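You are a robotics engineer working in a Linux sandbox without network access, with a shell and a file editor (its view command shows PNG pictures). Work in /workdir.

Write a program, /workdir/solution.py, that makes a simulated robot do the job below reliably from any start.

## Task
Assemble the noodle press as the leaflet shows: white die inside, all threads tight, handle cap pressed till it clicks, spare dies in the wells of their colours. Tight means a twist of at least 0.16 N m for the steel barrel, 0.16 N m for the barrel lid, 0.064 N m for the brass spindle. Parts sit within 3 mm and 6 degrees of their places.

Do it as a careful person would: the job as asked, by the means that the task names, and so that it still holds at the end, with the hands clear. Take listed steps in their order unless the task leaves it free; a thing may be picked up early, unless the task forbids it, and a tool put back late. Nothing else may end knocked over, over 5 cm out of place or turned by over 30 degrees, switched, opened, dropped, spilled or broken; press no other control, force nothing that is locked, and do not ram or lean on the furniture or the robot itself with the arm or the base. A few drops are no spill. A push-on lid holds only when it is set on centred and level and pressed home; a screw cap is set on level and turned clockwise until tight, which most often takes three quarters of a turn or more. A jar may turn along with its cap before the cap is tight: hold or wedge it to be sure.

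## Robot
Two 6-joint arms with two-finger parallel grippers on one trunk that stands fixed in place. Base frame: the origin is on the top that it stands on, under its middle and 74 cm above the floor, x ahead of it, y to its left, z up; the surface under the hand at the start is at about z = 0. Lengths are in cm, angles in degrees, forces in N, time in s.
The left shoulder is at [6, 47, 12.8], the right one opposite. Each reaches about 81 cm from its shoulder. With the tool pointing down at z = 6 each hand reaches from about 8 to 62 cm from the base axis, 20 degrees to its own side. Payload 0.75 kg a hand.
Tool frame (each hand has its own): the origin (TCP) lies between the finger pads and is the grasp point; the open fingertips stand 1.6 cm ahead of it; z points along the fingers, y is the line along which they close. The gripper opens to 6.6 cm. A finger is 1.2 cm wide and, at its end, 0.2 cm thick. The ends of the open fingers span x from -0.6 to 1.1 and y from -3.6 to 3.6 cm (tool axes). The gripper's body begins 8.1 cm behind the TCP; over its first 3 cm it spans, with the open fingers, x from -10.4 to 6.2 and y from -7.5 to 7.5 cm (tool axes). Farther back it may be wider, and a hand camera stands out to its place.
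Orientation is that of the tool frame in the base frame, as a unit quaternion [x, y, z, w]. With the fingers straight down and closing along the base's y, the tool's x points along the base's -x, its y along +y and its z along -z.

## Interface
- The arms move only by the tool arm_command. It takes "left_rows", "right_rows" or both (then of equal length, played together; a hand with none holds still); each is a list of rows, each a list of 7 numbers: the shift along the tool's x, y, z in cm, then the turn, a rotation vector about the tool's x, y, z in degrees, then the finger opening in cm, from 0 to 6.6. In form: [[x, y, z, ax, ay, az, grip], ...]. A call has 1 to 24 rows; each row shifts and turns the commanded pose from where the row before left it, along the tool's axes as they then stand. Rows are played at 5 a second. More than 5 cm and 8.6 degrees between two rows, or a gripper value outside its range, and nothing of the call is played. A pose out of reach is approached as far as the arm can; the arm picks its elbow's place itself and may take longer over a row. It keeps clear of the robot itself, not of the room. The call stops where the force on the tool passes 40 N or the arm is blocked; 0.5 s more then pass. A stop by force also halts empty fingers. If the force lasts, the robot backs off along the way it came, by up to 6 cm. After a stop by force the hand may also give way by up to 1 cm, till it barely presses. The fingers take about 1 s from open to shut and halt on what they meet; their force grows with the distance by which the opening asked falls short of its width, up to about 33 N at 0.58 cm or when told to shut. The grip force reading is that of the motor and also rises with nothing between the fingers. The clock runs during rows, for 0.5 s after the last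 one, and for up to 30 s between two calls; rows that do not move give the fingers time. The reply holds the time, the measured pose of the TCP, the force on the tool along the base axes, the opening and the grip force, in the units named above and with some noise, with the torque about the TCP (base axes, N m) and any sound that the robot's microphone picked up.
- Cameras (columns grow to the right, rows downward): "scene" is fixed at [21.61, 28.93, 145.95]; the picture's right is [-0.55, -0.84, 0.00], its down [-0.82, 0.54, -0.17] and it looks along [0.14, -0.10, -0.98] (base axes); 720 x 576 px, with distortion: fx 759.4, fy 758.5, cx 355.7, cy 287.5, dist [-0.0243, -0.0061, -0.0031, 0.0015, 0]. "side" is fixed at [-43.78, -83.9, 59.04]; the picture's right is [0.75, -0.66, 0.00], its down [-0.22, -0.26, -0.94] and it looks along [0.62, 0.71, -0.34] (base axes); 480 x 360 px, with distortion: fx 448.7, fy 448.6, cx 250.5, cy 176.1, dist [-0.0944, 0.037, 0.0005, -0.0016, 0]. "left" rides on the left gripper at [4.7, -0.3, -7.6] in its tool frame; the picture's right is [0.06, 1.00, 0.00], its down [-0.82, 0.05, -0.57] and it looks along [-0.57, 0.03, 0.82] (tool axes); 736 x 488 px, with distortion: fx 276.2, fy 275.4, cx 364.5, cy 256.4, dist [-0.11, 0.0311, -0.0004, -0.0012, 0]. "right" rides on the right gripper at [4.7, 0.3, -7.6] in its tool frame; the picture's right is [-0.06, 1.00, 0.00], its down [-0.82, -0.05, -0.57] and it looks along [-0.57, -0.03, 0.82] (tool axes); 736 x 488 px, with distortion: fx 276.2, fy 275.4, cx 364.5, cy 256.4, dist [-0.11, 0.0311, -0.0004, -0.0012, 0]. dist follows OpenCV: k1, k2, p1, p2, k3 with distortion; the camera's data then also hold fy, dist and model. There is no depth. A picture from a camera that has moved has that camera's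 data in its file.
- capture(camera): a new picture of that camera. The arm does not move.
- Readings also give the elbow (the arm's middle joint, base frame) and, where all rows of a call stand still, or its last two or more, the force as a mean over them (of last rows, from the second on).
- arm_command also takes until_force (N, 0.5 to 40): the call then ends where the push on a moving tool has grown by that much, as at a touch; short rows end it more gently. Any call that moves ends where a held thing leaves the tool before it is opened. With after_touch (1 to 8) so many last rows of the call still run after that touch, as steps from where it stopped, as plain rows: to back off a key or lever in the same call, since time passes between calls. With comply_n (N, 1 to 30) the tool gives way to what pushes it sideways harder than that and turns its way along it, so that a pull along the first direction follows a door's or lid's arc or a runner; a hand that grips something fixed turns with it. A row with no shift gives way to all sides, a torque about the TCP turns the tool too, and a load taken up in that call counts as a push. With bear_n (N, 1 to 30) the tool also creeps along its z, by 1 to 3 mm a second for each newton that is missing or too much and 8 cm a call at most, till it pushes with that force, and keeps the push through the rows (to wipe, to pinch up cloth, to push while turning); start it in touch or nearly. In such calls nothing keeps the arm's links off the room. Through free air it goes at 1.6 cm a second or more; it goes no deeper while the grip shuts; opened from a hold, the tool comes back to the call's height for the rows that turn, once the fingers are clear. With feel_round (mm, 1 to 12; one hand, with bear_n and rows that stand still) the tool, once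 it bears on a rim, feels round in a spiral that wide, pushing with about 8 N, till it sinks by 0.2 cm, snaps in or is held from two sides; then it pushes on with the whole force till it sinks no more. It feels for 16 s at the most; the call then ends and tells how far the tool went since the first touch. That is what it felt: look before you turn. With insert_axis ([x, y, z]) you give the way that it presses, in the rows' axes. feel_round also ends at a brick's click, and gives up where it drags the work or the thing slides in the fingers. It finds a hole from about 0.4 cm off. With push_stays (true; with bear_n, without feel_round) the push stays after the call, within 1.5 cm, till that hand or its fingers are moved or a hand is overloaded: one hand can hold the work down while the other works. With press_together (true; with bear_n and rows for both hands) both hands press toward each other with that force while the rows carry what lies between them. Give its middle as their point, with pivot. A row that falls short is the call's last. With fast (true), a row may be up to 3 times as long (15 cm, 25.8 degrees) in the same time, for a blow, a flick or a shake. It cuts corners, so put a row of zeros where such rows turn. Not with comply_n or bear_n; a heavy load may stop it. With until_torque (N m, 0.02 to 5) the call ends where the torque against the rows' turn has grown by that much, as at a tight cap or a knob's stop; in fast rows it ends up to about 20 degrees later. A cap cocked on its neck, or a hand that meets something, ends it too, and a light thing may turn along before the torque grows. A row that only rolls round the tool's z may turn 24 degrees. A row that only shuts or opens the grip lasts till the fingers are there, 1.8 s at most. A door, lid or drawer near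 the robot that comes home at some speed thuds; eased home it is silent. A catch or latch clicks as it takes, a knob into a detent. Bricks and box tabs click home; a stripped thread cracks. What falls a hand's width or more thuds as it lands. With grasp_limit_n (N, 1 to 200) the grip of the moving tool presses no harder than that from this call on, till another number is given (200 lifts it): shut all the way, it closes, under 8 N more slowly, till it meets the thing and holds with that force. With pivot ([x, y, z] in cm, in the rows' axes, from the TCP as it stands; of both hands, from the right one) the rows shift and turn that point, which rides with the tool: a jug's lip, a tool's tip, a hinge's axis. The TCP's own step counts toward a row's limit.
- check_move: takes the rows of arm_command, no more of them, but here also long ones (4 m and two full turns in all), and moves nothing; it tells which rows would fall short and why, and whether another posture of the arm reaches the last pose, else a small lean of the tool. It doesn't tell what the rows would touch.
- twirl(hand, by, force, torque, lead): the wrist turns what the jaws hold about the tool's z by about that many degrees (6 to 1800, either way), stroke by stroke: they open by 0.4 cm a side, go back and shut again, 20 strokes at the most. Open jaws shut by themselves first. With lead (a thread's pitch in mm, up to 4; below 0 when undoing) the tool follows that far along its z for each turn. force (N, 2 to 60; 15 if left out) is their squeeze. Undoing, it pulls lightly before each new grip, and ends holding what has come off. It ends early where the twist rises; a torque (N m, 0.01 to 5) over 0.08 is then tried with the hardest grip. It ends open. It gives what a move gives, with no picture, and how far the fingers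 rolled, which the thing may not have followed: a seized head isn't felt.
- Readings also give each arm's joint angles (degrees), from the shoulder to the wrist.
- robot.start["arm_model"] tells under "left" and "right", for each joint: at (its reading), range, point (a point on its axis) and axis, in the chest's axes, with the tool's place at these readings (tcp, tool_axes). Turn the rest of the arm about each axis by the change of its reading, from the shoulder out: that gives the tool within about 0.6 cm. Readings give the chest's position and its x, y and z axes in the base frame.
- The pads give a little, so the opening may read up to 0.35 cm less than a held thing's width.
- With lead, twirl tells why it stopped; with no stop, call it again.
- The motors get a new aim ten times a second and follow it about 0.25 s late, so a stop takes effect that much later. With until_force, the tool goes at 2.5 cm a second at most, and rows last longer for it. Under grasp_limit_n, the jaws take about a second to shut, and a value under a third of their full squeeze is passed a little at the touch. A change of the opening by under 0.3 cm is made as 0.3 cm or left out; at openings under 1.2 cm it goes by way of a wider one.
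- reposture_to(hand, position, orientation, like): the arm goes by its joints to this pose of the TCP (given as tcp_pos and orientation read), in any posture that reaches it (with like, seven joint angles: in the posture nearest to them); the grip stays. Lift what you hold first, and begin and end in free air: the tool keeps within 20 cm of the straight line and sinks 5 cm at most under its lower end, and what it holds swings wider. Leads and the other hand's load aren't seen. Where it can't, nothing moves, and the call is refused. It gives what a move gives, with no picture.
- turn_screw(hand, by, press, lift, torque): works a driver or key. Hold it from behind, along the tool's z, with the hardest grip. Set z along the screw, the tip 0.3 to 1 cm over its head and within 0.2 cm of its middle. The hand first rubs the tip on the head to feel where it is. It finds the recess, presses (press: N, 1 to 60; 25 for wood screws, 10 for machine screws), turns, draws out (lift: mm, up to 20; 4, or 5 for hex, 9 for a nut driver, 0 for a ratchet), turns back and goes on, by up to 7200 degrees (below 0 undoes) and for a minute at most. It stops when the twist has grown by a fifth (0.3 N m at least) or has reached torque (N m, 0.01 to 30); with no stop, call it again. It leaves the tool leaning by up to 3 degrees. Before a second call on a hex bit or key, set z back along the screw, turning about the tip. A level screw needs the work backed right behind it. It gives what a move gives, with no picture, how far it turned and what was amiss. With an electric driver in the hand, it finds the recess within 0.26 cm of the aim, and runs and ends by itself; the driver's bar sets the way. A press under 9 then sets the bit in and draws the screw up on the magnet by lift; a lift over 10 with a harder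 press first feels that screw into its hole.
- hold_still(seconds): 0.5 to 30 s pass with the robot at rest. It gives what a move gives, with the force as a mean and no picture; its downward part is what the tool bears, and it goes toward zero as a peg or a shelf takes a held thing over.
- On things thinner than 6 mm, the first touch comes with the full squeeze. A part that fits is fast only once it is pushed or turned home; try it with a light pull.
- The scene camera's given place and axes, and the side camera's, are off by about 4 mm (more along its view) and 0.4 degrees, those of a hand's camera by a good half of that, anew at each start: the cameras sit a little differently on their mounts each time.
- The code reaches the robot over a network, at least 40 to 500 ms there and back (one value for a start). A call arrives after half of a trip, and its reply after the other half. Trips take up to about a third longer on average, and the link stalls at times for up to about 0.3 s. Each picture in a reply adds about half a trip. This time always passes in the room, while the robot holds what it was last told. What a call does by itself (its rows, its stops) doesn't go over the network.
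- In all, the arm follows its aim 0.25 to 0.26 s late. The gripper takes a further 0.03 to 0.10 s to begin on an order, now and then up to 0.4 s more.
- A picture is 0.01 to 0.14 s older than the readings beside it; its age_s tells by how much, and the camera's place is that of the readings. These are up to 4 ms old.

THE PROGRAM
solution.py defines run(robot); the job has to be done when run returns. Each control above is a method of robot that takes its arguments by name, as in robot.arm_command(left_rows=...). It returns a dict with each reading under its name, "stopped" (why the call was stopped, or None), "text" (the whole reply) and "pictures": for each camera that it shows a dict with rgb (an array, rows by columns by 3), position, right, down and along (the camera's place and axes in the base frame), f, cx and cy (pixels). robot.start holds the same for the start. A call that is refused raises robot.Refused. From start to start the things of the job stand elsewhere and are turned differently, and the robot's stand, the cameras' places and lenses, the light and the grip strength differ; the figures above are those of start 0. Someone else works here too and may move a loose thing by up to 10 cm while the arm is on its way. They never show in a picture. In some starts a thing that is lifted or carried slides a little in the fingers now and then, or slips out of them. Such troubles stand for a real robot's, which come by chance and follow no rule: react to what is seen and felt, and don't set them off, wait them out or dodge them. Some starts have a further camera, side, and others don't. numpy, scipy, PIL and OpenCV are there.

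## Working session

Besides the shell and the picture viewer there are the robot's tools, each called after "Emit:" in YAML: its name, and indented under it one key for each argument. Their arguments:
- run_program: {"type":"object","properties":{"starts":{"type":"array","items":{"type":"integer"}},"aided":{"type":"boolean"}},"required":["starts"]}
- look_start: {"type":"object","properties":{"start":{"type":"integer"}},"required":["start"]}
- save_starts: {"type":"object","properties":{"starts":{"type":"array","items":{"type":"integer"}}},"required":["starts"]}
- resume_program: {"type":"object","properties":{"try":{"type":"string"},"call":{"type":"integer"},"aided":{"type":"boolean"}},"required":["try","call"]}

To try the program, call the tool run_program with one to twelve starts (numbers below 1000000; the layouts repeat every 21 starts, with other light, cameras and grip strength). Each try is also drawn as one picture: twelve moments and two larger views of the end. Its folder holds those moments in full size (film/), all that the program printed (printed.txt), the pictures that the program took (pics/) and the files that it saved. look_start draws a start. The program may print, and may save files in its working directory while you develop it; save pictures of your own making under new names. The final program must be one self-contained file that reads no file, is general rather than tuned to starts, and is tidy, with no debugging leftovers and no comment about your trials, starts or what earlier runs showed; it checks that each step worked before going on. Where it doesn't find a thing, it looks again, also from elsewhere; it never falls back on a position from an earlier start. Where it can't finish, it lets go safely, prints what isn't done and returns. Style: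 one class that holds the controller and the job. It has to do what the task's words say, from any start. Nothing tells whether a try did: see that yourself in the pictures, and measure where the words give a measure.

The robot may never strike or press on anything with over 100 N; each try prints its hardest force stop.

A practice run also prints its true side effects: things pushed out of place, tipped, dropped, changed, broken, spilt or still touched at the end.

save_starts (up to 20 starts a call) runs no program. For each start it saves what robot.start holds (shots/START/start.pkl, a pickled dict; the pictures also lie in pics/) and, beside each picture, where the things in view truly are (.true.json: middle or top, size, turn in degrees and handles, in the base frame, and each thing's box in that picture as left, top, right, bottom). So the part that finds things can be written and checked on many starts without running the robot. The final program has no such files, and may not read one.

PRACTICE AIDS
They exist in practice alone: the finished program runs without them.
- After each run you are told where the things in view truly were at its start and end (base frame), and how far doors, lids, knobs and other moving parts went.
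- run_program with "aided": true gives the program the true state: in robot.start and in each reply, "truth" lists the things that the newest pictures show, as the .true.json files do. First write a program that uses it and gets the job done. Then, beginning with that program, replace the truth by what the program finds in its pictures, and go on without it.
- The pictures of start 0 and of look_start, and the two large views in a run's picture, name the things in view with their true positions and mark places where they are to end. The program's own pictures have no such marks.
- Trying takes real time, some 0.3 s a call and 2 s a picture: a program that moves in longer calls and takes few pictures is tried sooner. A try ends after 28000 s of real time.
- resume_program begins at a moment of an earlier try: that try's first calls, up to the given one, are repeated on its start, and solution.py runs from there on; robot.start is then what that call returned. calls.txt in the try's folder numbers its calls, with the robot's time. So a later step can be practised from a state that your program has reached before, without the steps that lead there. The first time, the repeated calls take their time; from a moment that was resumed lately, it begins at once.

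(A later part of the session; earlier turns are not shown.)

```bash
cd /workdir && cat src/g_control.py
```

```text
class Failure(Exception):
    """A step did not come out as it should."""


class NoodlePress:
    """The controller of both arms, and the job."""

    def __init__(self, robot):
        self.robot = robot
        self.left, self.right = self.arms = [self.make_arm(side) for side in ('left', 'right')]
        self.foot, self.board = thing('foot'), thing('board')
        self.parts = [thing(kind, None, tint, carrier=carrier, place=place, rest=rest, depth=depth, set_on=False, done=False)
                      for kind, tint, carrier, place, rest, depth in STEPS]
        self.things = [self.foot, self.board, *self.parts, *(thing('holder', None, 'wood') for _ in range(3))]
        for part in self.parts:
            part.carrier = self.named(part.carrier)
        self.room, self.unseen, self.sights, self.heard = [], [ANYTHING], [], ''

    def named(self, name):
        return next(t for t in self.things if t.name == name)

    def other(self, arm):
        return self.right if arm is self.left else self.left

    def rest_of(self, *but):
        return [t for t in self.things if t.T is not None and not any(t is b for b in but)]

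    # ------------------------------------------------------------ readings

    def make_arm(self, side):
        start = self.robot.start
        model = start['arm_model'][side]
        joints = np.array([*(model['point'][k] for k in (1, 3, 5)), model['tcp']])
        arm = Record(side=side, shoulder=np.round(joints[0] + start['chest position'], 1),
                     lengths=norm(np.diff(joints, axis=0)), offset=np.zeros(6), remount=np.zeros(6),
                     drag=np.zeros(6), bias=np.zeros(6), grip=OPEN, held=None, hold=None, parked=False)
        arm.root = shift(*arm.shoulder)
        arm.nominal = Record(root=arm.root, lengths=arm.lengths)
        self.read(arm, start)
        self.relax(arm)
        arm.lens = make_view(start['pictures'][side])
        arm.mount = inv(arm.aim) @ arm.lens.T
        arm.base = fixture('base', lathe([(0, 0), (11, 0), (11, 2.5), (6.5, 4), (6.5, 16), (0, 16)],
                                         shift(*arm.shoulder[:2])))
        return arm

    @staticmethod
    def read(arm, reply):
        T = shift(*reply[arm.side + '_tcp_pos'])
        T[:3, :3] = Rotation.from_quat(reply[arm.side + '_orientation']).as_matrix()
        arm.q, arm.width = inverse(arm.nominal, T), reply[arm.side + '_width']
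        arm.force, arm.torque = np.array(reply[arm.side + '_force']), np.array(reply[arm.side + '_torque'])

    @staticmethod
    def tool(arm):
        """The true pose of an arm's tool."""
        return forward(arm, arm.q + arm.offset)

    def call(self, arm, control, **arguments):
        reply = getattr(self.robot, control)(**arguments)
        for each in self.arms:
            self.read(each, reply)
        self.heard += str(reply.get('heard') or '')
        if arm.held:
            arm.held.T = self.tool(arm) @ arm.hold
        return reply

    # ------------------------------------------------------------ moving

    def send(self, arm, aims, **options):
        """Plays commanded poses, one a row; tells why the arm stopped, if it did."""
        rows, T = [], arm.aim
        for aim in aims:
            step = step_of(inv(T) @ aim)
            count = int(max(norm(step[:3]) / 4.8, norm(step[3:]) / 8.3)) + 1
            for A in [between(T, aim, (k + 1) / count) for k in range(count)]:
                row = step_of(inv(T) @ A).round(2)      # the robot takes two decimals
                rows.append([*map(float, row), float(arm.grip)])
                T = T @ nudge(row)
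        for k in range(0, len(rows), 24):
            reply = self.call(arm, 'arm_command', **{arm.side + '_rows': rows[k:k + 24]}, **options)
            if reply['stopped']:
                self.relax(arm)
                return reply['stopped']
        arm.aim = T
        return None

    @staticmethod
    def relax(arm):
        """After a stop, the arm is aimed at where it stands."""
        arm.aim = forward(arm.nominal, arm.q)

    def follow(self, arm, path, pace=2.6, rest=1, free=True, **options):
        """Runs along true joint angles at pace cm a row, leading each joint by its sag and friction.

        In free air, what the joints miss at the end corrects those two.
        """
        steps = step_of(inv(forward(arm, path[:-1])) @ forward(arm, path[1:]))
        way = np.r_[0, np.cumsum(np.maximum(norm(steps[:, :3]), norm(steps[:, 3:]) / 2.8) + 1e-9)]
        count = int(way[-1] / pace) + 1
        shares = np.ones(count) if count < 3 else np.r_[0.5, np.ones(count - 1), 0.5, 0.15]
        marks = way[-1] * np.cumsum(shares) / shares.sum()
        aims, last, play = [], arm.q, np.zeros(6)
        for q in np.stack([np.interp(marks, way, angles) for angles in path.T], 1) - arm.offset:
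            play, last = np.clip(play + (q - last) / 0.1, -1, 1), q
            aims.append(forward(arm.nominal, q + trail(arm, q, play)))
        stop = self.send(arm, aims + rest * aims[-1:] + [forward(arm.nominal, q + trail(arm, q, 0))], **options)
        arm.miss = q - arm.q
        if free and not stop:
            arm.bias += 0.35 * arm.miss
            arm.drag = np.clip(arm.drag + 0.25 * arm.miss * play, -0.6, 0.8)
        return stop

    def slide(self, arm, T, pace=1.0, **options):
        """Moves the tool straight to T."""
        return self.follow(arm, straight_line(arm, self.tool(arm), T), pace, **options)

    def settle(self, arm, T, within=0.05, tries=6):
        """Brings the tool to T in free air, closely in all but height."""
        for _ in range(tries):
            now = self.tool(arm)
            miss = (T - now)[:3, 3]
            if norm(miss[:2]) < within and abs(miss[2]) < 0.4 and norm(step_of(inv(now) @ T)[3:]) < 0.7:
                return
            if self.slide(arm, shift(z=-miss[2]) @ T if abs(miss[2]) < 0.4 else T, rest=2):
                raise Failure('the arm was stopped')

    def set_grip(self, arm, width, **options):
        arm.grip = float(np.clip(width, 0, OPEN))
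        self.send(arm, [arm.aim] * 2, **options)

    # ------------------------------------------------------------ keeping clear

    def obstacles(self, arm, *but, other_arm=True):
        other = self.other(arm)
        elbow, wrist, tool = links(other, other.q + other.offset)
        fore = lathe([(0, 0), (5, 0), (5, other.lengths[1]), (0, other.lengths[1])], wrist @ shift(z=-other.lengths[1]))
        hand = lathe([(0, -22), (11, -22), (11, -6), (5, 2), (0, 2)], tool)
        return [TABLE, POST, *self.room, *self.unseen, arm.base, other.base,
                *other_arm * [fixture('other arm', fore, hand)], *self.rest_of(arm.held, *but)]

    @staticmethod
    def clearance(arm, q, width, obstacles, load=None):
        """For each set of true joint angles, the room round hand, forearm and the points of a load."""
        elbow, wrist, tool = links(arm, q)
        balls = hand_balls(width)
        if load is not None:
            balls = np.vstack([balls, np.c_[load, np.zeros(len(load))]])
        fore = np.linspace(elbow[:, :3, 3], wrist[:, :3, 3], 6, axis=1)
        points = np.concatenate([apply(tool, balls[:, :3]), fore], 1)
        return (gaps(obstacles, points, 7) - np.r_[balls[:, 3], np.full(6, 4.5)]).min(1)

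    @staticmethod
    def raised(arm, T, height, reach):
        """T at that height, drawn in toward the shoulder till the wrist is within reach of it."""
        T = shift(z=max(height - T[2, 3], 0)) @ T
        way = T[:3, 3] - arm.lengths[2] * T[:3, 2] - arm.shoulder
        beyond = norm(way[:2]) - np.sqrt(max(reach ** 2 - way[2] ** 2, 400))
        return shift(*-max(beyond, 0) * unit(way[:2])) @ T

    def route(self, arm, goal):
        """The lowest way to goal that keeps clear, as true joint angles."""
        start, obstacles = self.tool(arm), self.obstacles(arm)
        load = apply(arm.hold, corners(arm.held)) if arm.held else None
        width = max(arm.width, arm.grip)
        ends = self.clearance(arm, inverse(arm, np.array([start, goal])), width, obstacles, load)
        best = -np.inf, None
        for height, reach in [(0, 60), *product((6, 9, 12, 16, 20, 24, 28), (59.5, 52, 44))]:
            stops = inverse(arm, np.array([start, self.raised(arm, start, height, reach),
                                           self.raised(arm, goal, height, reach), goal]))
            path = np.vstack([joint_line(a, b) for a, b in zip(stops, stops[1:])])
            if height and not np.isfinite(strain(arm, forward(arm, stops[1:3]))).all():
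                continue
            tips = forward(arm, path)[:, :3, 3]
            need = np.minimum(1.8, np.minimum(*(room - 0.15 + 0.3 * norm(tips - end)
                                                for room, end in zip(ends, tips[[0, -1]]))))
            spare = (self.clearance(arm, path, width, obstacles, load) - need).min()
            if spare >= 0:
                return path
            if spare > best[0]:
                best = spare, path
        if best[0] < -1:
            raise Failure('there is no clear way for the %s arm' % arm.side)
        return best[1]

    def travel(self, arm, goal):
        if not np.isfinite(strain(arm, goal)):
            raise Failure('a pose is out of reach of the %s arm' % arm.side)
        if self.follow(arm, self.route(arm, goal)):
            raise Failure('the %s arm was stopped on its way' % arm.side)

    def park(self, arm):
        way = -np.sign(arm.shoulder[1]) * 14
        self.travel(arm, shift(*arm.shoulder[:2], 20) @ rz(way) @ shift(23) @ DOWN)
        arm.parked = True

    def use(self, arm):
        if not self.other(arm).parked:
            self.park(self.other(arm))
        arm.parked = False

    # ------------------------------------------------------------ looking

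    @staticmethod
    def camera(arm, q):
        """The true pose of a hand's camera at the read joint angles q."""
        return forward(arm, q + arm.offset) @ arm.mount @ nudge(arm.remount)

    def look(self, arm):
        """A view from a hand's camera, with the fingers masked."""
        view = make_view(self.robot.capture(camera=arm.side)['pictures'][arm.side])
        view.q = arm.q = inverse(arm.nominal, view.T @ inv(arm.mount))
        view.T, view.arm = self.camera(arm, view.q), arm
        view.free = finger_mask(posed(view, arm.mount @ nudge(arm.remount)), arm.width)
        return view

    def outlooks(self, arm, target, distances, leans=(0, 15, 30, 45)):
        """Tool poses in reach and in free air whose camera has target in the open part of its picture."""
        turns = np.array([rz(a) @ ry(lean) @ rz(b) @ DOWN for lean in leans
                          for a in range(0, 360, 30 if lean else 360) for b in range(0, 360, 30)])
        poses = np.vstack([shift(*target) @ turns @ shift(*-apply(arm.mount, d * unit(np.array([0, -0.42, 1]))))
                           for d in distances])
        poses = poses[strain(arm, poses) < 0.8]
        if len(poses):
            poses = poses[self.clearance(arm, inverse(arm, poses), OPEN, self.obstacles(arm)) > 2]
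        return poses

    def inspect(self, arm, point, count):
        """Views of a point from close by and from unlike sides."""
        self.use(arm)
        poses, views = self.outlooks(arm, point, (14, 17), (0, 15, 30)), []
        if not len(poses):
            raise Failure('the %s camera cannot get near' % arm.side)
        eyes = apply(poses, arm.mount[:3, 3])
        merit = -norm(eyes - point) / 2 - 3 * strain(arm, poses) - tilt(poses @ DOWN) / 15
        for _ in range(count):
            apart = np.min([np.full(len(eyes), 9), *(norm(eyes - view.T[:3, 3]) for view in views)], 0)
            self.travel(arm, poses[(merit + apart - norm(inverse(arm, poses) - arm.q) / 100).argmax()])
            views.append(self.look(arm))
        return views

    def find_foot_and_board(self):
        """In the scene, the foot is the largest blue patch, with its wells to one side; the board is the wood round it."""
        view = make_view(self.robot.capture(camera='scene')['pictures']['scene'])
        grid = block((5, -50, 2), (75, 60, 2), CELL).reshape(351, 551, 3)
        red, green, blue = sample(view.image, pixels(view, grid)).transpose(2, 0, 1)
        is_blue = (blue > 1.3 * red + 4) & (blue > green)
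        plate, wood = (largest_patch(mask) for mask in (is_blue, (red > 1.15 * green) & (green > 1.2 * blue)))
        wells = cv2.erode(np.uint8(plate & ~is_blue), np.ones((7, 7))) > 0
        if plate.sum() * CELL ** 2 < 220 or wood.sum() * CELL ** 2 < 1800 or not wells.any():
            return
        middle_of_plate = grid[plate].mean(0)
        foot = shift(*middle_of_plate[:2], 1.2) @ rz(heading(middle_of_plate - grid[wells].mean(0))) @ shift(2.9)
        place, size, yaw = cv2.minAreaRect(np.float32(grid[wood][:, :2]))
        board = shift(*place) @ rz(wrap(yaw + 90 * (size[0] > size[1]), 180))
        for t, T in ((self.foot, foot), (self.board, board)):
            t.T = fit([posed(t, T)], [view], T, [2, 2, 1e-3, 1e-3, 1e-3, 10], blurs=(6, 4, 2.5, 1.5, 1)).motion @ T

    def sight_foot(self, arm):
        """Looks at the foot and adds what that tells about the arm to the calibration."""
        view = self.look(arm)
        if sum(s.arm is arm for s in self.sights) < 3:
            aim_view(view, [self.foot], 70)
        found = fit([self.foot], [view], view.T, [1.5, 1.5, 1.5, 4, 4, 4], blurs=(8, 5, 3, 2, 1.2, 0.8, 0.6))
        if found.score > 0.55 and found.count > 120:
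            doubt = inv(found.information) + np.diag([0.03, 0.03, 0.03, 0.08, 0.08, 0.08]) ** 2
            self.sights.append(Record(arm=arm, view=view, q=view.q, weight=np.linalg.cholesky(inv(doubt)).T,
                                      seen=inv(view.T) @ found.motion @ self.foot.T))
            self.calibrate()

    def calibrate(self):
        """Fits the joints' offsets, the cameras' mounts, the arms' bases and the foot's place to the sights of it."""
        spread = np.r_[2, 2, 5, np.tile(np.ravel(DOUBTS), 2)]

        def misfit(x):
            values = x * spread
            self.foot.T = self.rough_foot @ shift(*values[:2]) @ rz(values[2])
            for arm, (offset, remount, root) in zip(self.arms, values[3:].reshape(2, 3, 6)):
                arm.offset, arm.remount, arm.root = offset, remount, arm.nominal.root @ nudge(root)
            steps = step_of(np.array([inv(self.camera(s.arm, s.q)) @ self.foot.T @ inv(s.seen) for s in self.sights]))
            return np.r_[x, np.ravel([s.weight @ step for s, step in zip(self.sights, steps)])]
        self.fitted = least_squares(misfit, self.fitted, loss='soft_l1', f_scale=3, max_nfev=12).x
        misfit(self.fitted)

    def learn_arm(self, arm, wanted=9):
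        """Looks at the foot from postures as unlike as they can be."""
        poses = self.outlooks(arm, apply(self.foot.T, [-3, 0, PLATE]), (21, 27))
        q = inverse(arm, poses) * [1.5, 1.5, 1, 1, 1, 0.4]
        distance = norm(q - q[strain(arm, poses).argmin()])
        chosen = [distance.argmin()]
        while len(chosen) < min(wanted + 4, len(poses)):
            chosen.append(distance.argmax())
            distance = np.minimum(distance, norm(q - q[chosen[-1]]))
        order, rest = chosen[:1], chosen[1:wanted]
        while rest:
            order.append(min(rest, key=lambda k: norm(q[k] - q[order[-1]])))
            rest.remove(order[-1])
        for k in order + chosen[wanted:]:
            self.travel(arm, poses[k])
            self.sight_foot(arm)
            if sum(s.arm is arm for s in self.sights) >= wanted:
                return
        if sum(s.arm is arm for s in self.sights) < 5:
            raise Failure('the %s camera does not make out the foot' % arm.side)

    def survey(self, arm, points, views, distance=27, times=3, most=12):
        """Adds views from this hand till each of the points on its side has been seen so many times."""
        points = points[(points[:, 1] > self.foot.T[1, 3] - 5) == (arm is self.left)]
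        if not len(points):
            return
        self.use(arm)
        targets = points[np.unique((points[:, :2] / 11).round(), axis=0, return_index=True)[1]]
        poses = np.vstack([self.outlooks(arm, target, [distance], (0, 20, 35))[::3] for target in targets])
        if not len(poses):
            return
        lens = posed(arm.lens, arm.mount)
        lens.free = finger_mask(lens, OPEN)
        seen = np.array([worth(posed(lens, T @ arm.mount), points) for T in poses])
        need = times - sum((worth(view, points) for view in views), np.zeros(len(points)))
        q, chosen = inverse(arm, poses) * [1.5, 1.5, 1, 0.7, 0.7, 0.5], []
        while len(chosen) < most:
            gain = seen @ np.maximum(need, 0)
            for k in chosen:
                gain *= np.minimum(norm(poses[:, :3, 3] - poses[k, :3, 3]) / 8, 1)
            if gain.max() < 0.03 * len(points):
                break
            chosen.append(gain.argmax())
            need = need - seen[chosen[-1]]
        here = arm.q * [1.5, 1.5, 1, 0.7, 0.7, 0.5]
        while chosen:
            k = min(chosen, key=lambda k: norm(q[k] - here))
            chosen.remove(k)
            here = q[k]
            self.travel(arm, poses[k])
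            views.append(self.look(arm))

    def ground(self, low, high):
        """Points all over the free table and board between two corners."""
        points = block((*low, 1.2), (*high, 1.2), 3.5)
        return points[gaps([POST, *self.room, self.left.base, self.right.base], points) > 1]

    def search(self, parts, views, low, high):
        """Finds the parts in the views, each where it fits best; one that isn't found has no pose."""
        for part in parts:
            part.T = None
        views = [without(view, [self.foot, self.board]) for view in views]
        volume = edge_volume(views, low - 3, high + 3, 9)
        free = gaps(self.room, volume.grid + [0, 0, 0.3], 1) > 0
        off_board = gaps([posed(self.board, shift(z=-30) @ self.board.T @ np.diag([1, 1, 50, 1]))], volume.grid)
        levels = [(0, free & (off_board > -2)), (1.2, off_board < 2)]
        explained = [self.foot, self.board]
        for part in parts:
            known = self.rest_of()
            for t in known:
                if not any(t is e for e in explained):
                    explain(volume, t)
                    explained.append(t)
            part.score = 0.42
            tried = stances(part.kind, heading(self.board.T[:, 0]))
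            sunk = [(0.2, off_board < 0), (1.2, off_board < 0)]
            for poses in candidates(volume, part.kind, tried, sunk if part.kind == 'holder' else levels, 7):
                if has_tint(posed(part, poses[0]), best_views(views, centre(posed(part, poses[0]))), known):
                    score, T = locate(part, poses, views, known)
                    if score > part.score and self.lies_well(posed(part, T), known):
                        part.score, part.T = score, T
                if part.score > 0.68:
                    break

    def lies_well(self, part, known):
        """Whether a part at its pose rests on something, and is not sunk into anything."""
        if part.kind == 'holder':
            return tilt(part.T) < 8 and gaps([t for t in known if t is not self.board], centre(part) + [[0, 0, 0.9]]) > 0.8
        return -0.55 < gaps([TABLE, *known], apply(part.T, corners(part))).min() < 0.55

    def get_bearings(self):
        """Calibrates both arms on the foot, and finds the board and all that lies about."""
        for arm in self.arms:
            self.park(arm)
        for _ in range(3):
            if self.foot.T is None:
                self.find_foot_and_board()
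        if self.foot.T is None:
            raise Failure('the foot and its board are not in view')
        self.rough_foot, self.fitted = self.foot.T, np.zeros(39)
        self.room, views = surroundings(self.board.T), []
        for arm in self.arms:
            self.use(arm)
            self.learn_arm(arm)
            views += [s.view for s in self.sights if s.arm is arm]
            self.survey(arm, self.ground(*WORK_AREA), views)
        for view in views:
            view.T = self.camera(view.arm, view.q)
        T = shift(*(self.foot.T - self.rough_foot)[:2, 3]) @ self.board.T
        self.board.T = fit([posed(self.board, T)], views, T, [1, 1, 1e-3, 1e-3, 1e-3, 2], [self.foot],
                           (10, 6, 4, 2, 1)).motion @ T
        self.room = surroundings(self.board.T)
        self.search([t for kind in PLAINEST_FIRST for t in self.things if t.kind == kind], views, *WORK_AREA)
        self.unseen = []

    def find(self, part, near=None):
        """Looks for a part: round a point, if one is given, and then everywhere, twice."""
        areas = [] if near is None else [np.clip([near[:2] - r, near[:2] + r], *WORK_AREA) for r in (5, 14)]
        part.T, self.unseen = None, [ANYTHING]
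        for (low, high), distance in zip([*areas, WORK_AREA, WORK_AREA], (20, 24, 27, 22)[-len(areas) - 2:]):
            views = []
            for arm in sorted(self.arms, key=lambda arm: arm.parked):
                self.survey(arm, self.ground(low, high), views, distance)
            self.search([part], views, low, high)
            self.note('find', part.name, len(views), part.score, part.T is not None and (centre(part), tilt(part.T)))
            if part.T is not None:
                self.unseen = []
                return
        raise Failure('the %s is not to be found' % part.name)
```

```bash
cd /workdir && cat src/h_job.py
```

```text
    # ------------------------------------------------------------ planning

    def seat(self, part):
        """The pose that a part has in the finished press."""
        if part is self.foot or part.done:
            return part.T
        return self.seat(part.carrier) @ part.place

    @staticmethod
    def efforts(arm, part, T, above=0.0, final=False):
        """How awkward a part at T is for an arm: for each grip, and each turn that leaves the part as it was."""
        poses = T[..., None, :, :] @ symmetries(part.kind)
        costs = np.full((len(GRIPS[part.kind]), *poses.shape[:-2]), np.inf)
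        for cost, grip in zip(costs, GRIPS[part.kind]):
            tried = (poses[..., 2, :3] @ grip.T[:3, 2] < -0.2) & (grip.firm or not final)
            tools = poses[tried] @ grip.T
            cost[tried] = strain(arm, tools) + strain(arm, shift(z=above) @ tools) + (tilt(tools @ DOWN) / 60) ** 2 + grip.cost / 2
            if final and part.kind in THREADS:
                cost[tried] += strain(arm, poses[tried] @ rz(-40) @ grip.T) / 4
        return costs

    def offers(self, arm, part, T, above=0.0, also=(), final=False):
        """For each grip on a part at T, the least cost at which the hand keeps clear, and the pose of the part for it."""
        poses, costs = T @ symmetries(part.kind), self.efforts(arm, part, T, above, final)
        obstacles = [*self.obstacles(arm, part, other_arm=False), *also]
        for cost, grip in zip(costs, GRIPS[part.kind]):
            tried, room = cost < 4.5, np.full(len(cost), -1.0)
            if tried.any():
                tools = poses[tried] @ grip.T
                q = inverse(arm, np.vstack([tools, tools @ shift(z=-3)]))
                room[tried] = self.clearance(arm, q, grip.opening, obstacles).reshape(2, -1).min(0)
            cost += np.where(room > 0.03, 0.6 * np.maximum(1 - room / 0.6, 0) ** 2, np.inf)
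        return costs.min(1), poses[costs.argmin(1)]

    def placings(self, part, also=()):
        """For each arm that may mount a part, its offers at the part's place.  The left arm builds the press itself."""
        goal = shift(z=part.rest) @ self.seat(part)
        return [(arm, *self.offers(arm, part, goal, part.depth + 0.4, also, final=True))
                for arm in (self.arms if part.tint in WELLS else [self.left])]

    def direct(self, part):
        """The cheapest way to carry a part to its place in one grip."""
        best = Record(cost=np.inf)
        for arm, places, ends in self.placings(part):
            picks, starts = self.offers(arm, part, part.T)
            k = (picks + places).argmin()
            if picks[k] + places[k] < best.cost:
                best = Record(cost=picks[k] + places[k], arm=arm, grip=GRIPS[part.kind][k], start=starts[k], goal=ends[k])
        return best

    def free_spots(self, part, also):
        """Level places with room for a part, well apart, and what speaks against each."""
        radius = norm(apply(lies(part.kind), corners(part) - [0, 0, middle(part.kind)])[..., :2]).max()
        spots = block((14, -26, 0), (50, 42, 0), 1.5)
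        inside = -np.max(np.abs(apply(inv(self.board.T), spots)[:, :2]) - [17, 37], 1)
        spots[:, 2] = np.where(inside > 0, 1.2, 0)
        others = [t for t in self.obstacles(self.left, part, self.board, other_arm=False) if t is not TABLE]
        room = np.min([gaps([*others, *also], spots + [0, 0, z], 12) for z in (0.5, 3)], 0) - radius
        room = np.minimum(room, 2 * (np.abs(inside) - radius))
        costs, chosen = 0.8 * np.maximum(1 - room / 5, 0) ** 2 + norm(spots - part.T[:3, 3]) / 300, []
        for k in np.argsort(costs):
            if room[k] > 1.2 and all(norm(spots[k] - spots[chosen]) > 4.4):
                chosen.append(k)
        return spots[chosen], costs[chosen]

    def relay(self, part, also=()):
        """The cheapest way to set a part down where it can be carried to its place in one grip."""
        best = Record(cost=np.inf)
        spots, drawbacks = self.free_spots(part, also)
        stands = [resting(thing(part.kind, R @ shift(z=-middle(part.kind))), 0) for R in lies(part.kind)]
        ways = [(shift(*spot) @ T, tipping, 0.6 + drawback)
                for (spot, drawback), T, tipping in product(zip(spots, drawbacks), stands, tippings(part))]
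        if not ways:
            return best
        lying, tipped, extra = (np.array(column) for column in zip(*ways))
        picks = [(arm, *self.offers(arm, part, part.T)) for arm in self.arms]
        for second, place, _ in self.placings(part, also):
            onward = (self.efforts(second, part, lying).min(2) + place[:, None]).min(0)
            for first, pick, starts in [offer for offer in picks if np.isfinite(offer[1]).any()]:
                least = 0.4 * (self.efforts(first, part, lying @ tipped, 1).min(2) + pick[:, None]).min(0) + onward + extra
                for tried, n in enumerate(np.argsort(least)[:60]):
                    if least[n] + 0.03 * tried >= best.cost:
                        break
                    drops, ends = self.offers(first, part, lying[n] @ tipped[n], 1)
                    k = (pick + drops).argmin()
                    cost = 0.4 * (pick[k] + drops[k]) + (self.offers(second, part, lying[n], 0, also)[0] + place).min() + extra[n]
                    if cost < best.cost:
                        best = Record(cost=cost, arm=first, grip=GRIPS[part.kind][k], start=starts[k], goal=ends[k], lie=lying[n])
        return best

    # ------------------------------------------------------------ handling

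    def refit(self, part, T, views, spread):
        """Fits a part, from the pose T on, to the views."""
        there = posed(part, T)
        return fit([there], views, shift(*centre(there)), spread, self.rest_of(part), (7, 4, 2.5, 1.5, 1, 0.7))

    def move(self, arm, T, **options):
        stop = self.slide(arm, T, **options)
        if stop:
            raise Failure('the %s arm was %s' % (arm.side, stop))

    def close_on(self, arm, part, grip):
        """Goes in from the pose in front of a grip and shuts the fingers on the part; tells where it then sits in the hand."""
        tool = part.T @ grip.T
        self.move(arm, tool @ shift(z=-2))
        self.settle(arm, tool @ shift(z=-2), 0.1)
        self.move(arm, tool, pace=0.6, free=False)
        if norm((tool - self.tool(arm))[:3, 3]) > 0.25:
            self.move(arm, tool, free=False)
        if norm((tool - self.tool(arm))[:3, 3]) > 0.6:
            raise Failure('the fingers do not get round the %s' % part.name)
        self.set_grip(arm, 0)
        error = step_of(inv(tool) @ self.tool(arm))
        self.note('grip', part.name, arm.width - grip.width, error)
        if not -0.45 < arm.width - grip.width < 0.35:
            raise Failure('the fingers did not close on the %s' % part.name)
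        return inv(grip.T @ nudge(error * [1, 0, 1, 0, 1, 1]))

    def take(self, plan, part):
        """Looks at a part from close by, grasps it and lifts it."""
        arm, grip = plan.arm, plan.grip
        self.use(arm)
        part.T, arm.grip = plan.start, grip.opening
        self.travel(arm, eased(arm, part.T @ grip.T @ shift(z=-5)))
        found = self.refit(part, part.T, [self.look(arm)], (0.5, 0.5, 0.1, 2, 2, 5))
        self.note('take', part.name, arm.side, 'lean', tilt(part.T @ grip.T @ DOWN), found.score, found.count, found.step)
        if found.score < 0.42:
            raise Failure('the %s is not where it was' % part.name)
        part.T = arm.source = found.motion @ part.T
        arm.hold, arm.held = self.close_on(arm, part, grip), part
        self.move(arm, eased(arm, shift(z=3) @ self.tool(arm)))

    def sight_load(self, arm, view):
        """Corrects where the load sits in the hand."""
        part = arm.held
        part.T = self.tool(arm) @ arm.hold
        starts = [(0, 0, 0), (0.35, 0, 0), (-0.35, 0, 0), (0, 0.35, 0), (0, -0.35, 0), (0, 0, 8), (0, 0, -8)]
        fits = [fit([part], [view], self.tool(arm) @ shift(z=1), [0.2, 0.05, 0.15, 1, 4, 1.5], (), (4, 2.5, 1.5, 1, 0.7, 0.6),
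                    (x, 0, z, 0, pitch, 0)) for x, z, pitch in starts]
        found = max(fits, key=lambda f: f.score - 0.1 * norm(f.step[:3]) - 0.005 * norm(f.step[3:]))
        self.note('load', found.score, found.count, found.step)
        part.T = found.motion @ part.T
        arm.hold = inv(self.tool(arm)) @ part.T

    def sight_carrier(self, carrier, views):
        """Corrects the place of the foot or the bridge, with all that it carries; tells by how much."""
        group = [carrier, *(p for p in self.parts if p.done and p.carrier is carrier)]
        found = fit(group, views, carrier.T, [0.25, 0.25, 0.03, 0.1, 0.1, 1], self.rest_of(*group))
        self.note('carrier', carrier.name, found.score, found.count, found.step)
        if found.score < 0.45 or found.count < 60:
            return np.eye(4)
        motion = carrier.T @ nudge(found.step * [1, 1, 0, 0, 0, 1]) @ inv(carrier.T)
        for t in group:
            t.T = motion @ t.T
        return motion

    def hover(self, arm, goal, height, carrier=None):
        """Brings the load that high over its goal, and corrects by sight; tells where the goal then is."""
        self.travel(arm, eased(arm, shift(z=height + 0.8) @ goal @ inv(arm.hold)))
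        view = self.look(arm)
        self.sight_load(arm, view)
        if carrier:
            goal = self.sight_carrier(carrier, [view]) @ goal
        tool = shift(z=height) @ goal @ inv(arm.hold)
        if not np.isfinite(strain(arm, tool)):
            raise Failure('the %s has slid in the fingers' % arm.held.name)
        self.move(arm, tool, pace=0.5)
        self.settle(arm, tool)
        self.note('over', step_of(inv(goal) @ arm.held.T), 'lean', tilt(tool @ DOWN))
        return goal

    def sink(self, arm, goal, deepest=-0.7):
        """Lowers the load toward its goal till it rests on something; tells how much higher it stays."""
        aimed = height = arm.held.T[2, 3] - goal[2, 3]
        while aimed > deepest:
            aimed, before = max(aimed - 0.3, deepest), height
            self.move(arm, shift(z=aimed) @ goal @ inv(arm.hold), pace=0.2, free=False)
            height = arm.held.T[2, 3] - goal[2, 3]
            self.note('sink', aimed, step_of(inv(goal) @ arm.held.T), arm.force)
            if height > aimed + 0.35 and height > before - 0.12:
                break
        return height

    def wiggle(self, arm, goal, height):
        """Rubs the load round on what it rests on, lightly, so that it may find its way in."""
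        shares = np.sin(np.linspace(0, np.pi, 40))
        poses = [shift(z=height - 0.4) @ goal @ shift(*apply(rz(28 * k), [0.22 * share, 0, 0]))
                 @ rz(8 * share * np.sin(k / 3) * (arm.held.kind == 'handle')) for k, share in enumerate(shares)]
        if self.follow(arm, inverse(arm, np.array(poses) @ inv(arm.hold)), pace=0.12, free=False):
            raise Failure('the %s arm was stopped' % arm.side)

    def set_in(self, arm, goal):
        """Lowers the load into its place."""
        part = arm.held
        for _ in range(3):
            goal = self.hover(arm, goal, part.depth + 0.4, part.carrier)
            deepest = 0 if part.kind == 'piston' else -0.7
            height = self.sink(arm, goal, deepest)
            if height > 0.3:
                self.wiggle(arm, goal, height)
                height = self.sink(arm, goal, deepest)
            self.note('in', height)
            if height <= 0.3:
                return
            self.move(arm, eased(arm, shift(z=part.depth + 1) @ goal @ inv(arm.hold)), free=False)
        raise Failure('the %s does not go into its place' % part.name)

    def let_go(self, arm, width):
        self.move(arm, self.tool(arm), free=False)
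        arm.held = None
        self.set_grip(arm, width)
        self.move(arm, eased(arm, self.tool(arm) @ shift(z=-4.5)))

    def put_down(self, arm, goal):
        self.hover(arm, goal, 0.5)
        self.sink(arm, goal)
        self.let_go(arm, min(arm.width + 1.6, OPEN))

    def shift_over(self, plan, part):
        """Carries a part to a place from which it is easier to mount."""
        self.note('relay', plan.cost, plan.arm.side, plan.goal[:3, 3])
        self.take(plan, part)
        self.put_down(plan.arm, plan.goal)
        part.T = shift(*(part.T - plan.goal)[:2, 3]) @ plan.lie

    # ------------------------------------------------------------ threads

    def swing(self, arm, part, tools, width, most_strain):
        """For each of the tool poses, how far it can be turned clockwise about an upright part's axis."""
        poses = about(part.T[:3, 3], rz(-np.arange(0, 310, 10)))[None] @ tools[:, None]
        q = inverse(arm, poses)
        good = strain(arm, poses) < most_strain
        good[:, 1:] &= np.abs(np.diff(q, axis=1)).max(2) < 30
        good = np.cumprod(good, 1) > 0
        if good.any():
            good[good] = self.clearance(arm, q[good], width, self.obstacles(arm, part)) > 0
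        return 10 * (np.cumprod(good, 1).sum(1) - 1)

    def stroke(self, arm, part):
        """Turns a part that the fingers hold as far as the arm can, or till it is tight.

        Tells the angle and whether the part is tight.
        """
        (lead, _, torque), start = THREADS[part.kind], self.tool(arm)
        span = self.swing(arm, part, start[None], arm.width, 2)[0]
        self.note('stroke', span, 'lean', tilt(start @ DOWN), arm.q)

        def turn_to(goal, **options):
            angles = np.linspace(angle, goal, int(abs(goal - angle) / 3) + 2)
            poses = np.array([shift(z=-0.2 - lead * a / 360) @ about(part.T[:3, 3], rz(-a)) @ start for a in angles])
            stop = self.follow(arm, inverse(arm, poses), pace=1.5, free=False, **options)
            if stop and 'torque' not in stop:
                raise Failure('the %s arm was %s' % (arm.side, stop))
            turned = goal + wrap(heading(start[:, 1]) - heading(self.tool(arm)[:, 1]) - goal, 360)
            self.note('tw', goal, turned, 'miss', arm.miss[5], 'z', self.tool(arm)[2, 3], arm.torque, arm.width)
            return turned if stop else goal, bool(stop)

        angle, careful, tight = 0, 0, False
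        while angle < span and not tight:
            if careful:
                angle, careful = turn_to(angle + (1.5 if arm.torque[2] > 0.6 * torque else 2.5))[0], careful - 1
            else:
                angle, stopped = turn_to(min(angle + 85, span), until_torque=0.1)
                careful = 3 * stopped
            if arm.torque[2] > 0.1:
                careful = 3
            tight = arm.torque[2] >= torque
        part.T = shift(z=-lead * angle / 360) @ part.T
        return angle, tight

    def screw(self, arm, part):
        """Turns a part that has been set on its thread, stroke by stroke, till it is tight."""
        choice, total, tight = TWISTS[part.kind], 0, False
        while not tight:
            if total > 360 * THREADS[part.kind][1] + 700:
                raise Failure('the %s does not get tight' % part.name)
            if not arm.held:
                seat = self.seat(part)
                poses = shift(z=max(part.T[2, 3] - seat[2, 3], 0)) @ seat @ symmetries(part.kind)
                tools = np.vstack([poses @ grip.T for grip in choice])
                k = (self.swing(arm, part, tools, choice[0].opening, 0.6) - 2 * tilt(tools @ DOWN)).argmax()
                part.T, arm.grip = poses[k % len(poses)], choice[0].opening
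                self.travel(arm, eased(arm, tools[k] @ shift(z=-4.5)))
                self.close_on(arm, part, choice[k // len(poses)])
            arm.held = None
            angle, tight = self.stroke(arm, part)
            total += max(angle, 10)
            self.let_go(arm, choice[0].opening)
        self.note('tight', total)

    # ------------------------------------------------------------ handle and cap

    def align_handle(self, handle, spindle):
        """Turns the handle's place so that it fits the spindle's hexagon, is easy to reach and lies near the bridge's line."""
        views = self.inspect(self.left, apply(spindle.T, [0, 0, 4.4]), 3)
        level = shift(*spindle.T[:3, 3]) @ rz(heading(spindle.carrier.T[:, 0]))
        fits = {a: fit([thing('hexagon', level @ rz(a))], views, level @ shift(z=4.4), [0.1, 0.1, 0.1, 0.3, 0.3, 3],
                       blurs=(1.5, 1, 0.7, 0.6)) for a in range(-30, 30, 6)}
        best = max(fits, key=lambda a: fits[a].score)
        self.note('hex', np.array([f.score for f in fits.values()]), best, fits[best].step)

        def cost(turn):
            handle.place = shift(*handle.place[:3, 3]) @ rz(turn)
            return self.placings(handle)[0][1].min() + (turn / 70) ** 2
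        cost(min(best + fits[best].step[5] + np.array([-60, 0, 60]), key=cost))

    def press_home(self, arm, cap):
        """Bears on the cap with the shut fingertips, ever harder, till it clicks.

        The press stands loose on its pillars, so the joints are led on to keep the tips right over its axis.
        """
        top = shift(*apply(self.seat(cap), [0, 0, 1.5 + cap.rest]))
        tools = np.array([top @ rz(a) @ rx(lean) @ DOWN @ shift(-0.3, 0, -TIPS)
                          for a in range(0, 360, 15) for lean in leans(40, 5)])
        tool = tools[(strain(arm, shift(z=1.5) @ tools) + (tilt(tools @ DOWN) / 30) ** 2).argmin()]
        self.travel(arm, eased(arm, shift(z=3) @ tool))
        self.set_grip(arm, 0)
        self.move(arm, shift(z=0.7) @ tool)
        self.settle(arm, shift(z=0.7) @ tool)
        self.move(arm, shift(z=-0.2) @ tool, pace=0.3, free=False)
        aim, stop = inverse(arm.nominal, arm.aim), None
        for _ in range(24):
            q, height = arm.q + arm.offset, (self.tool(arm) - tool)[2, 3]
            self.note('press', step_of(inv(top) @ self.tool(arm) @ inv(tool) @ top), arm.force, self.heard)
            if self.heard or stop or arm.force[2] > 34 or height < -0.8:
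                break
            lever = (apply(forward(arm, q + 0.1 * np.eye(6)), [0, 0, TIPS]) - apply(self.tool(arm), [0, 0, TIPS]))[:, 2] / 0.1
            aim += 0.8 * (inverse(arm, shift(z=height) @ tool) - q) - 2.2 * lever / STIFFNESS
            stop = self.send(arm, [forward(arm.nominal, aim)] * 2)
        self.move(arm, shift(z=height) @ tool, free=False)
        self.move(arm, eased(arm, shift(z=3) @ tool))
        if not self.heard:
            raise Failure('the cap does not click')

    # ------------------------------------------------------------ the job

    def sits(self, part, views, higher=0.0):
        """Whether the views show a part in its place, or at most so much higher."""
        self.sight_carrier(part.carrier, views)
        fits = [self.refit(part, shift(z=z) @ self.seat(part), views, (0.3, 0.3, 0.2, 3, 3, 3)) for z in {0, higher / 2, higher}]
        found = max(fits, key=lambda f: f.score)
        self.note('sits', part.name, found.score, found.count, found.step)
        return found.score > 0.42 and norm(found.step[:2]) < 0.27 and abs(found.step[2]) < 0.27 and norm(found.step[3:]) < 4.5

    def check(self, arm, part, higher=0.0):
        """Looks whether a part is in its place; in doubt, from three more sides."""
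        return self.sits(part, [self.look(arm)], higher) or self.sits(
            part, self.inspect(arm, centre(posed(part, self.seat(part))), 3), higher)

    def clear_the_way(self):
        """Moves the parts that the press would shut in while they can still be reached."""
        press = []
        for part in self.parts:
            if part.T is not None and not part.set_on and press:
                now, then = (min(self.offers(arm, part, part.T, 0, also)[0].min() for arm in self.arms) for also in ((), press))
                if then > now + 0.8:
                    plan = self.relay(part, press)
                    if np.isfinite(plan.cost):
                        self.at_hand = part
                        self.shift_over(plan, part)
            press.append(posed(part, self.seat(part)))

    def bring(self, part):
        """Sets a part onto its place, by way of another place if no grip serves both ends well; tells with which arm."""
        if part.kind == 'handle':
            self.align_handle(part, self.named('spindle'))
        plan = self.direct(part)
        self.note('direct', part.name, plan.cost)
        if plan.cost > 1.6:
            relay = self.relay(part)
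            if relay.cost < plan.cost:
                self.shift_over(relay, part)
                plan = self.direct(part)
        if not np.isfinite(plan.cost):
            raise Failure('there is no way to grasp the %s' % part.name)
        self.take(plan, part)
        self.heard = ''
        self.set_in(plan.arm, plan.goal)
        part.set_on = True
        if part.kind not in THREADS:
            self.let_go(plan.arm, plan.grip.opening)
        return plan.arm

    def mount(self, part):
        """Does one step of the leaflet, and checks it."""
        self.at_hand = part
        if part.T is None:
            self.find(part)
        arm = self.left if part.set_on else self.bring(part)
        self.use(arm)
        if part.kind in THREADS:
            self.screw(arm, part)
        if part.kind == 'cap' and not self.heard:
            if not self.check(arm, part, part.rest):
                raise Failure('the cap is not on the spindle')
            self.press_home(arm, part)
            self.set_grip(arm, 4)
        if not self.check(arm, part):
            raise Failure('the %s does not sit in its place' % part.name)
        part.T, part.done = self.seat(part), True

    def free_hands(self):
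        """Puts back what a hand still holds, or else opens it and draws it back."""
        for arm in self.arms:
            if arm.held and arm.width > 0.15 and not arm.held.set_on:
                try:
                    self.put_down(arm, arm.source)
                except Failure as trouble:
                    print('While putting back: %s.' % trouble)
            if arm.held or arm.grip < 0.1:
                arm.held = None
                self.set_grip(arm, min(arm.width + 1.4, OPEN))
            if not arm.parked:
                self.slide(arm, eased(arm, self.tool(arm) @ shift(z=-3)), free=False)

    def recover(self):
        """After a trouble, frees the hands and finds out where the part at hand is."""
        part = self.at_hand
        self.free_hands()
        if part.set_on:
            part.set_on = self.check(self.left, part, part.rest)
        if not part.set_on:
            self.find(part, None if part.T is None else centre(part))

    def assemble(self):
        """Does the job, takes the hands clear, and tells what isn't done."""
        try:
            self.get_bearings()
            troubles = 0
            while not all(part.done for part in self.parts):
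                try:
                    if not self.parts[0].set_on:
                        self.clear_the_way()
                    self.mount(next(part for part in self.parts if not part.done))
                except Failure as trouble:
                    troubles += 1
                    print('Trouble: %s.' % trouble)
                    self.note('TROUBLE', trouble)
                    if troubles > 12:
                        raise
                    self.recover()
        except (Failure, self.robot.Refused) as trouble:
            print('Giving up: %s.' % trouble)
            self.free_hands()
        for arm in sorted(self.arms, key=lambda arm: arm.parked):
            self.park(arm)
        undone = [part.name for part in self.parts if not part.done]
        print('Not done: %s.' % ', '.join(undone) if undone else 'The press is assembled.')
```

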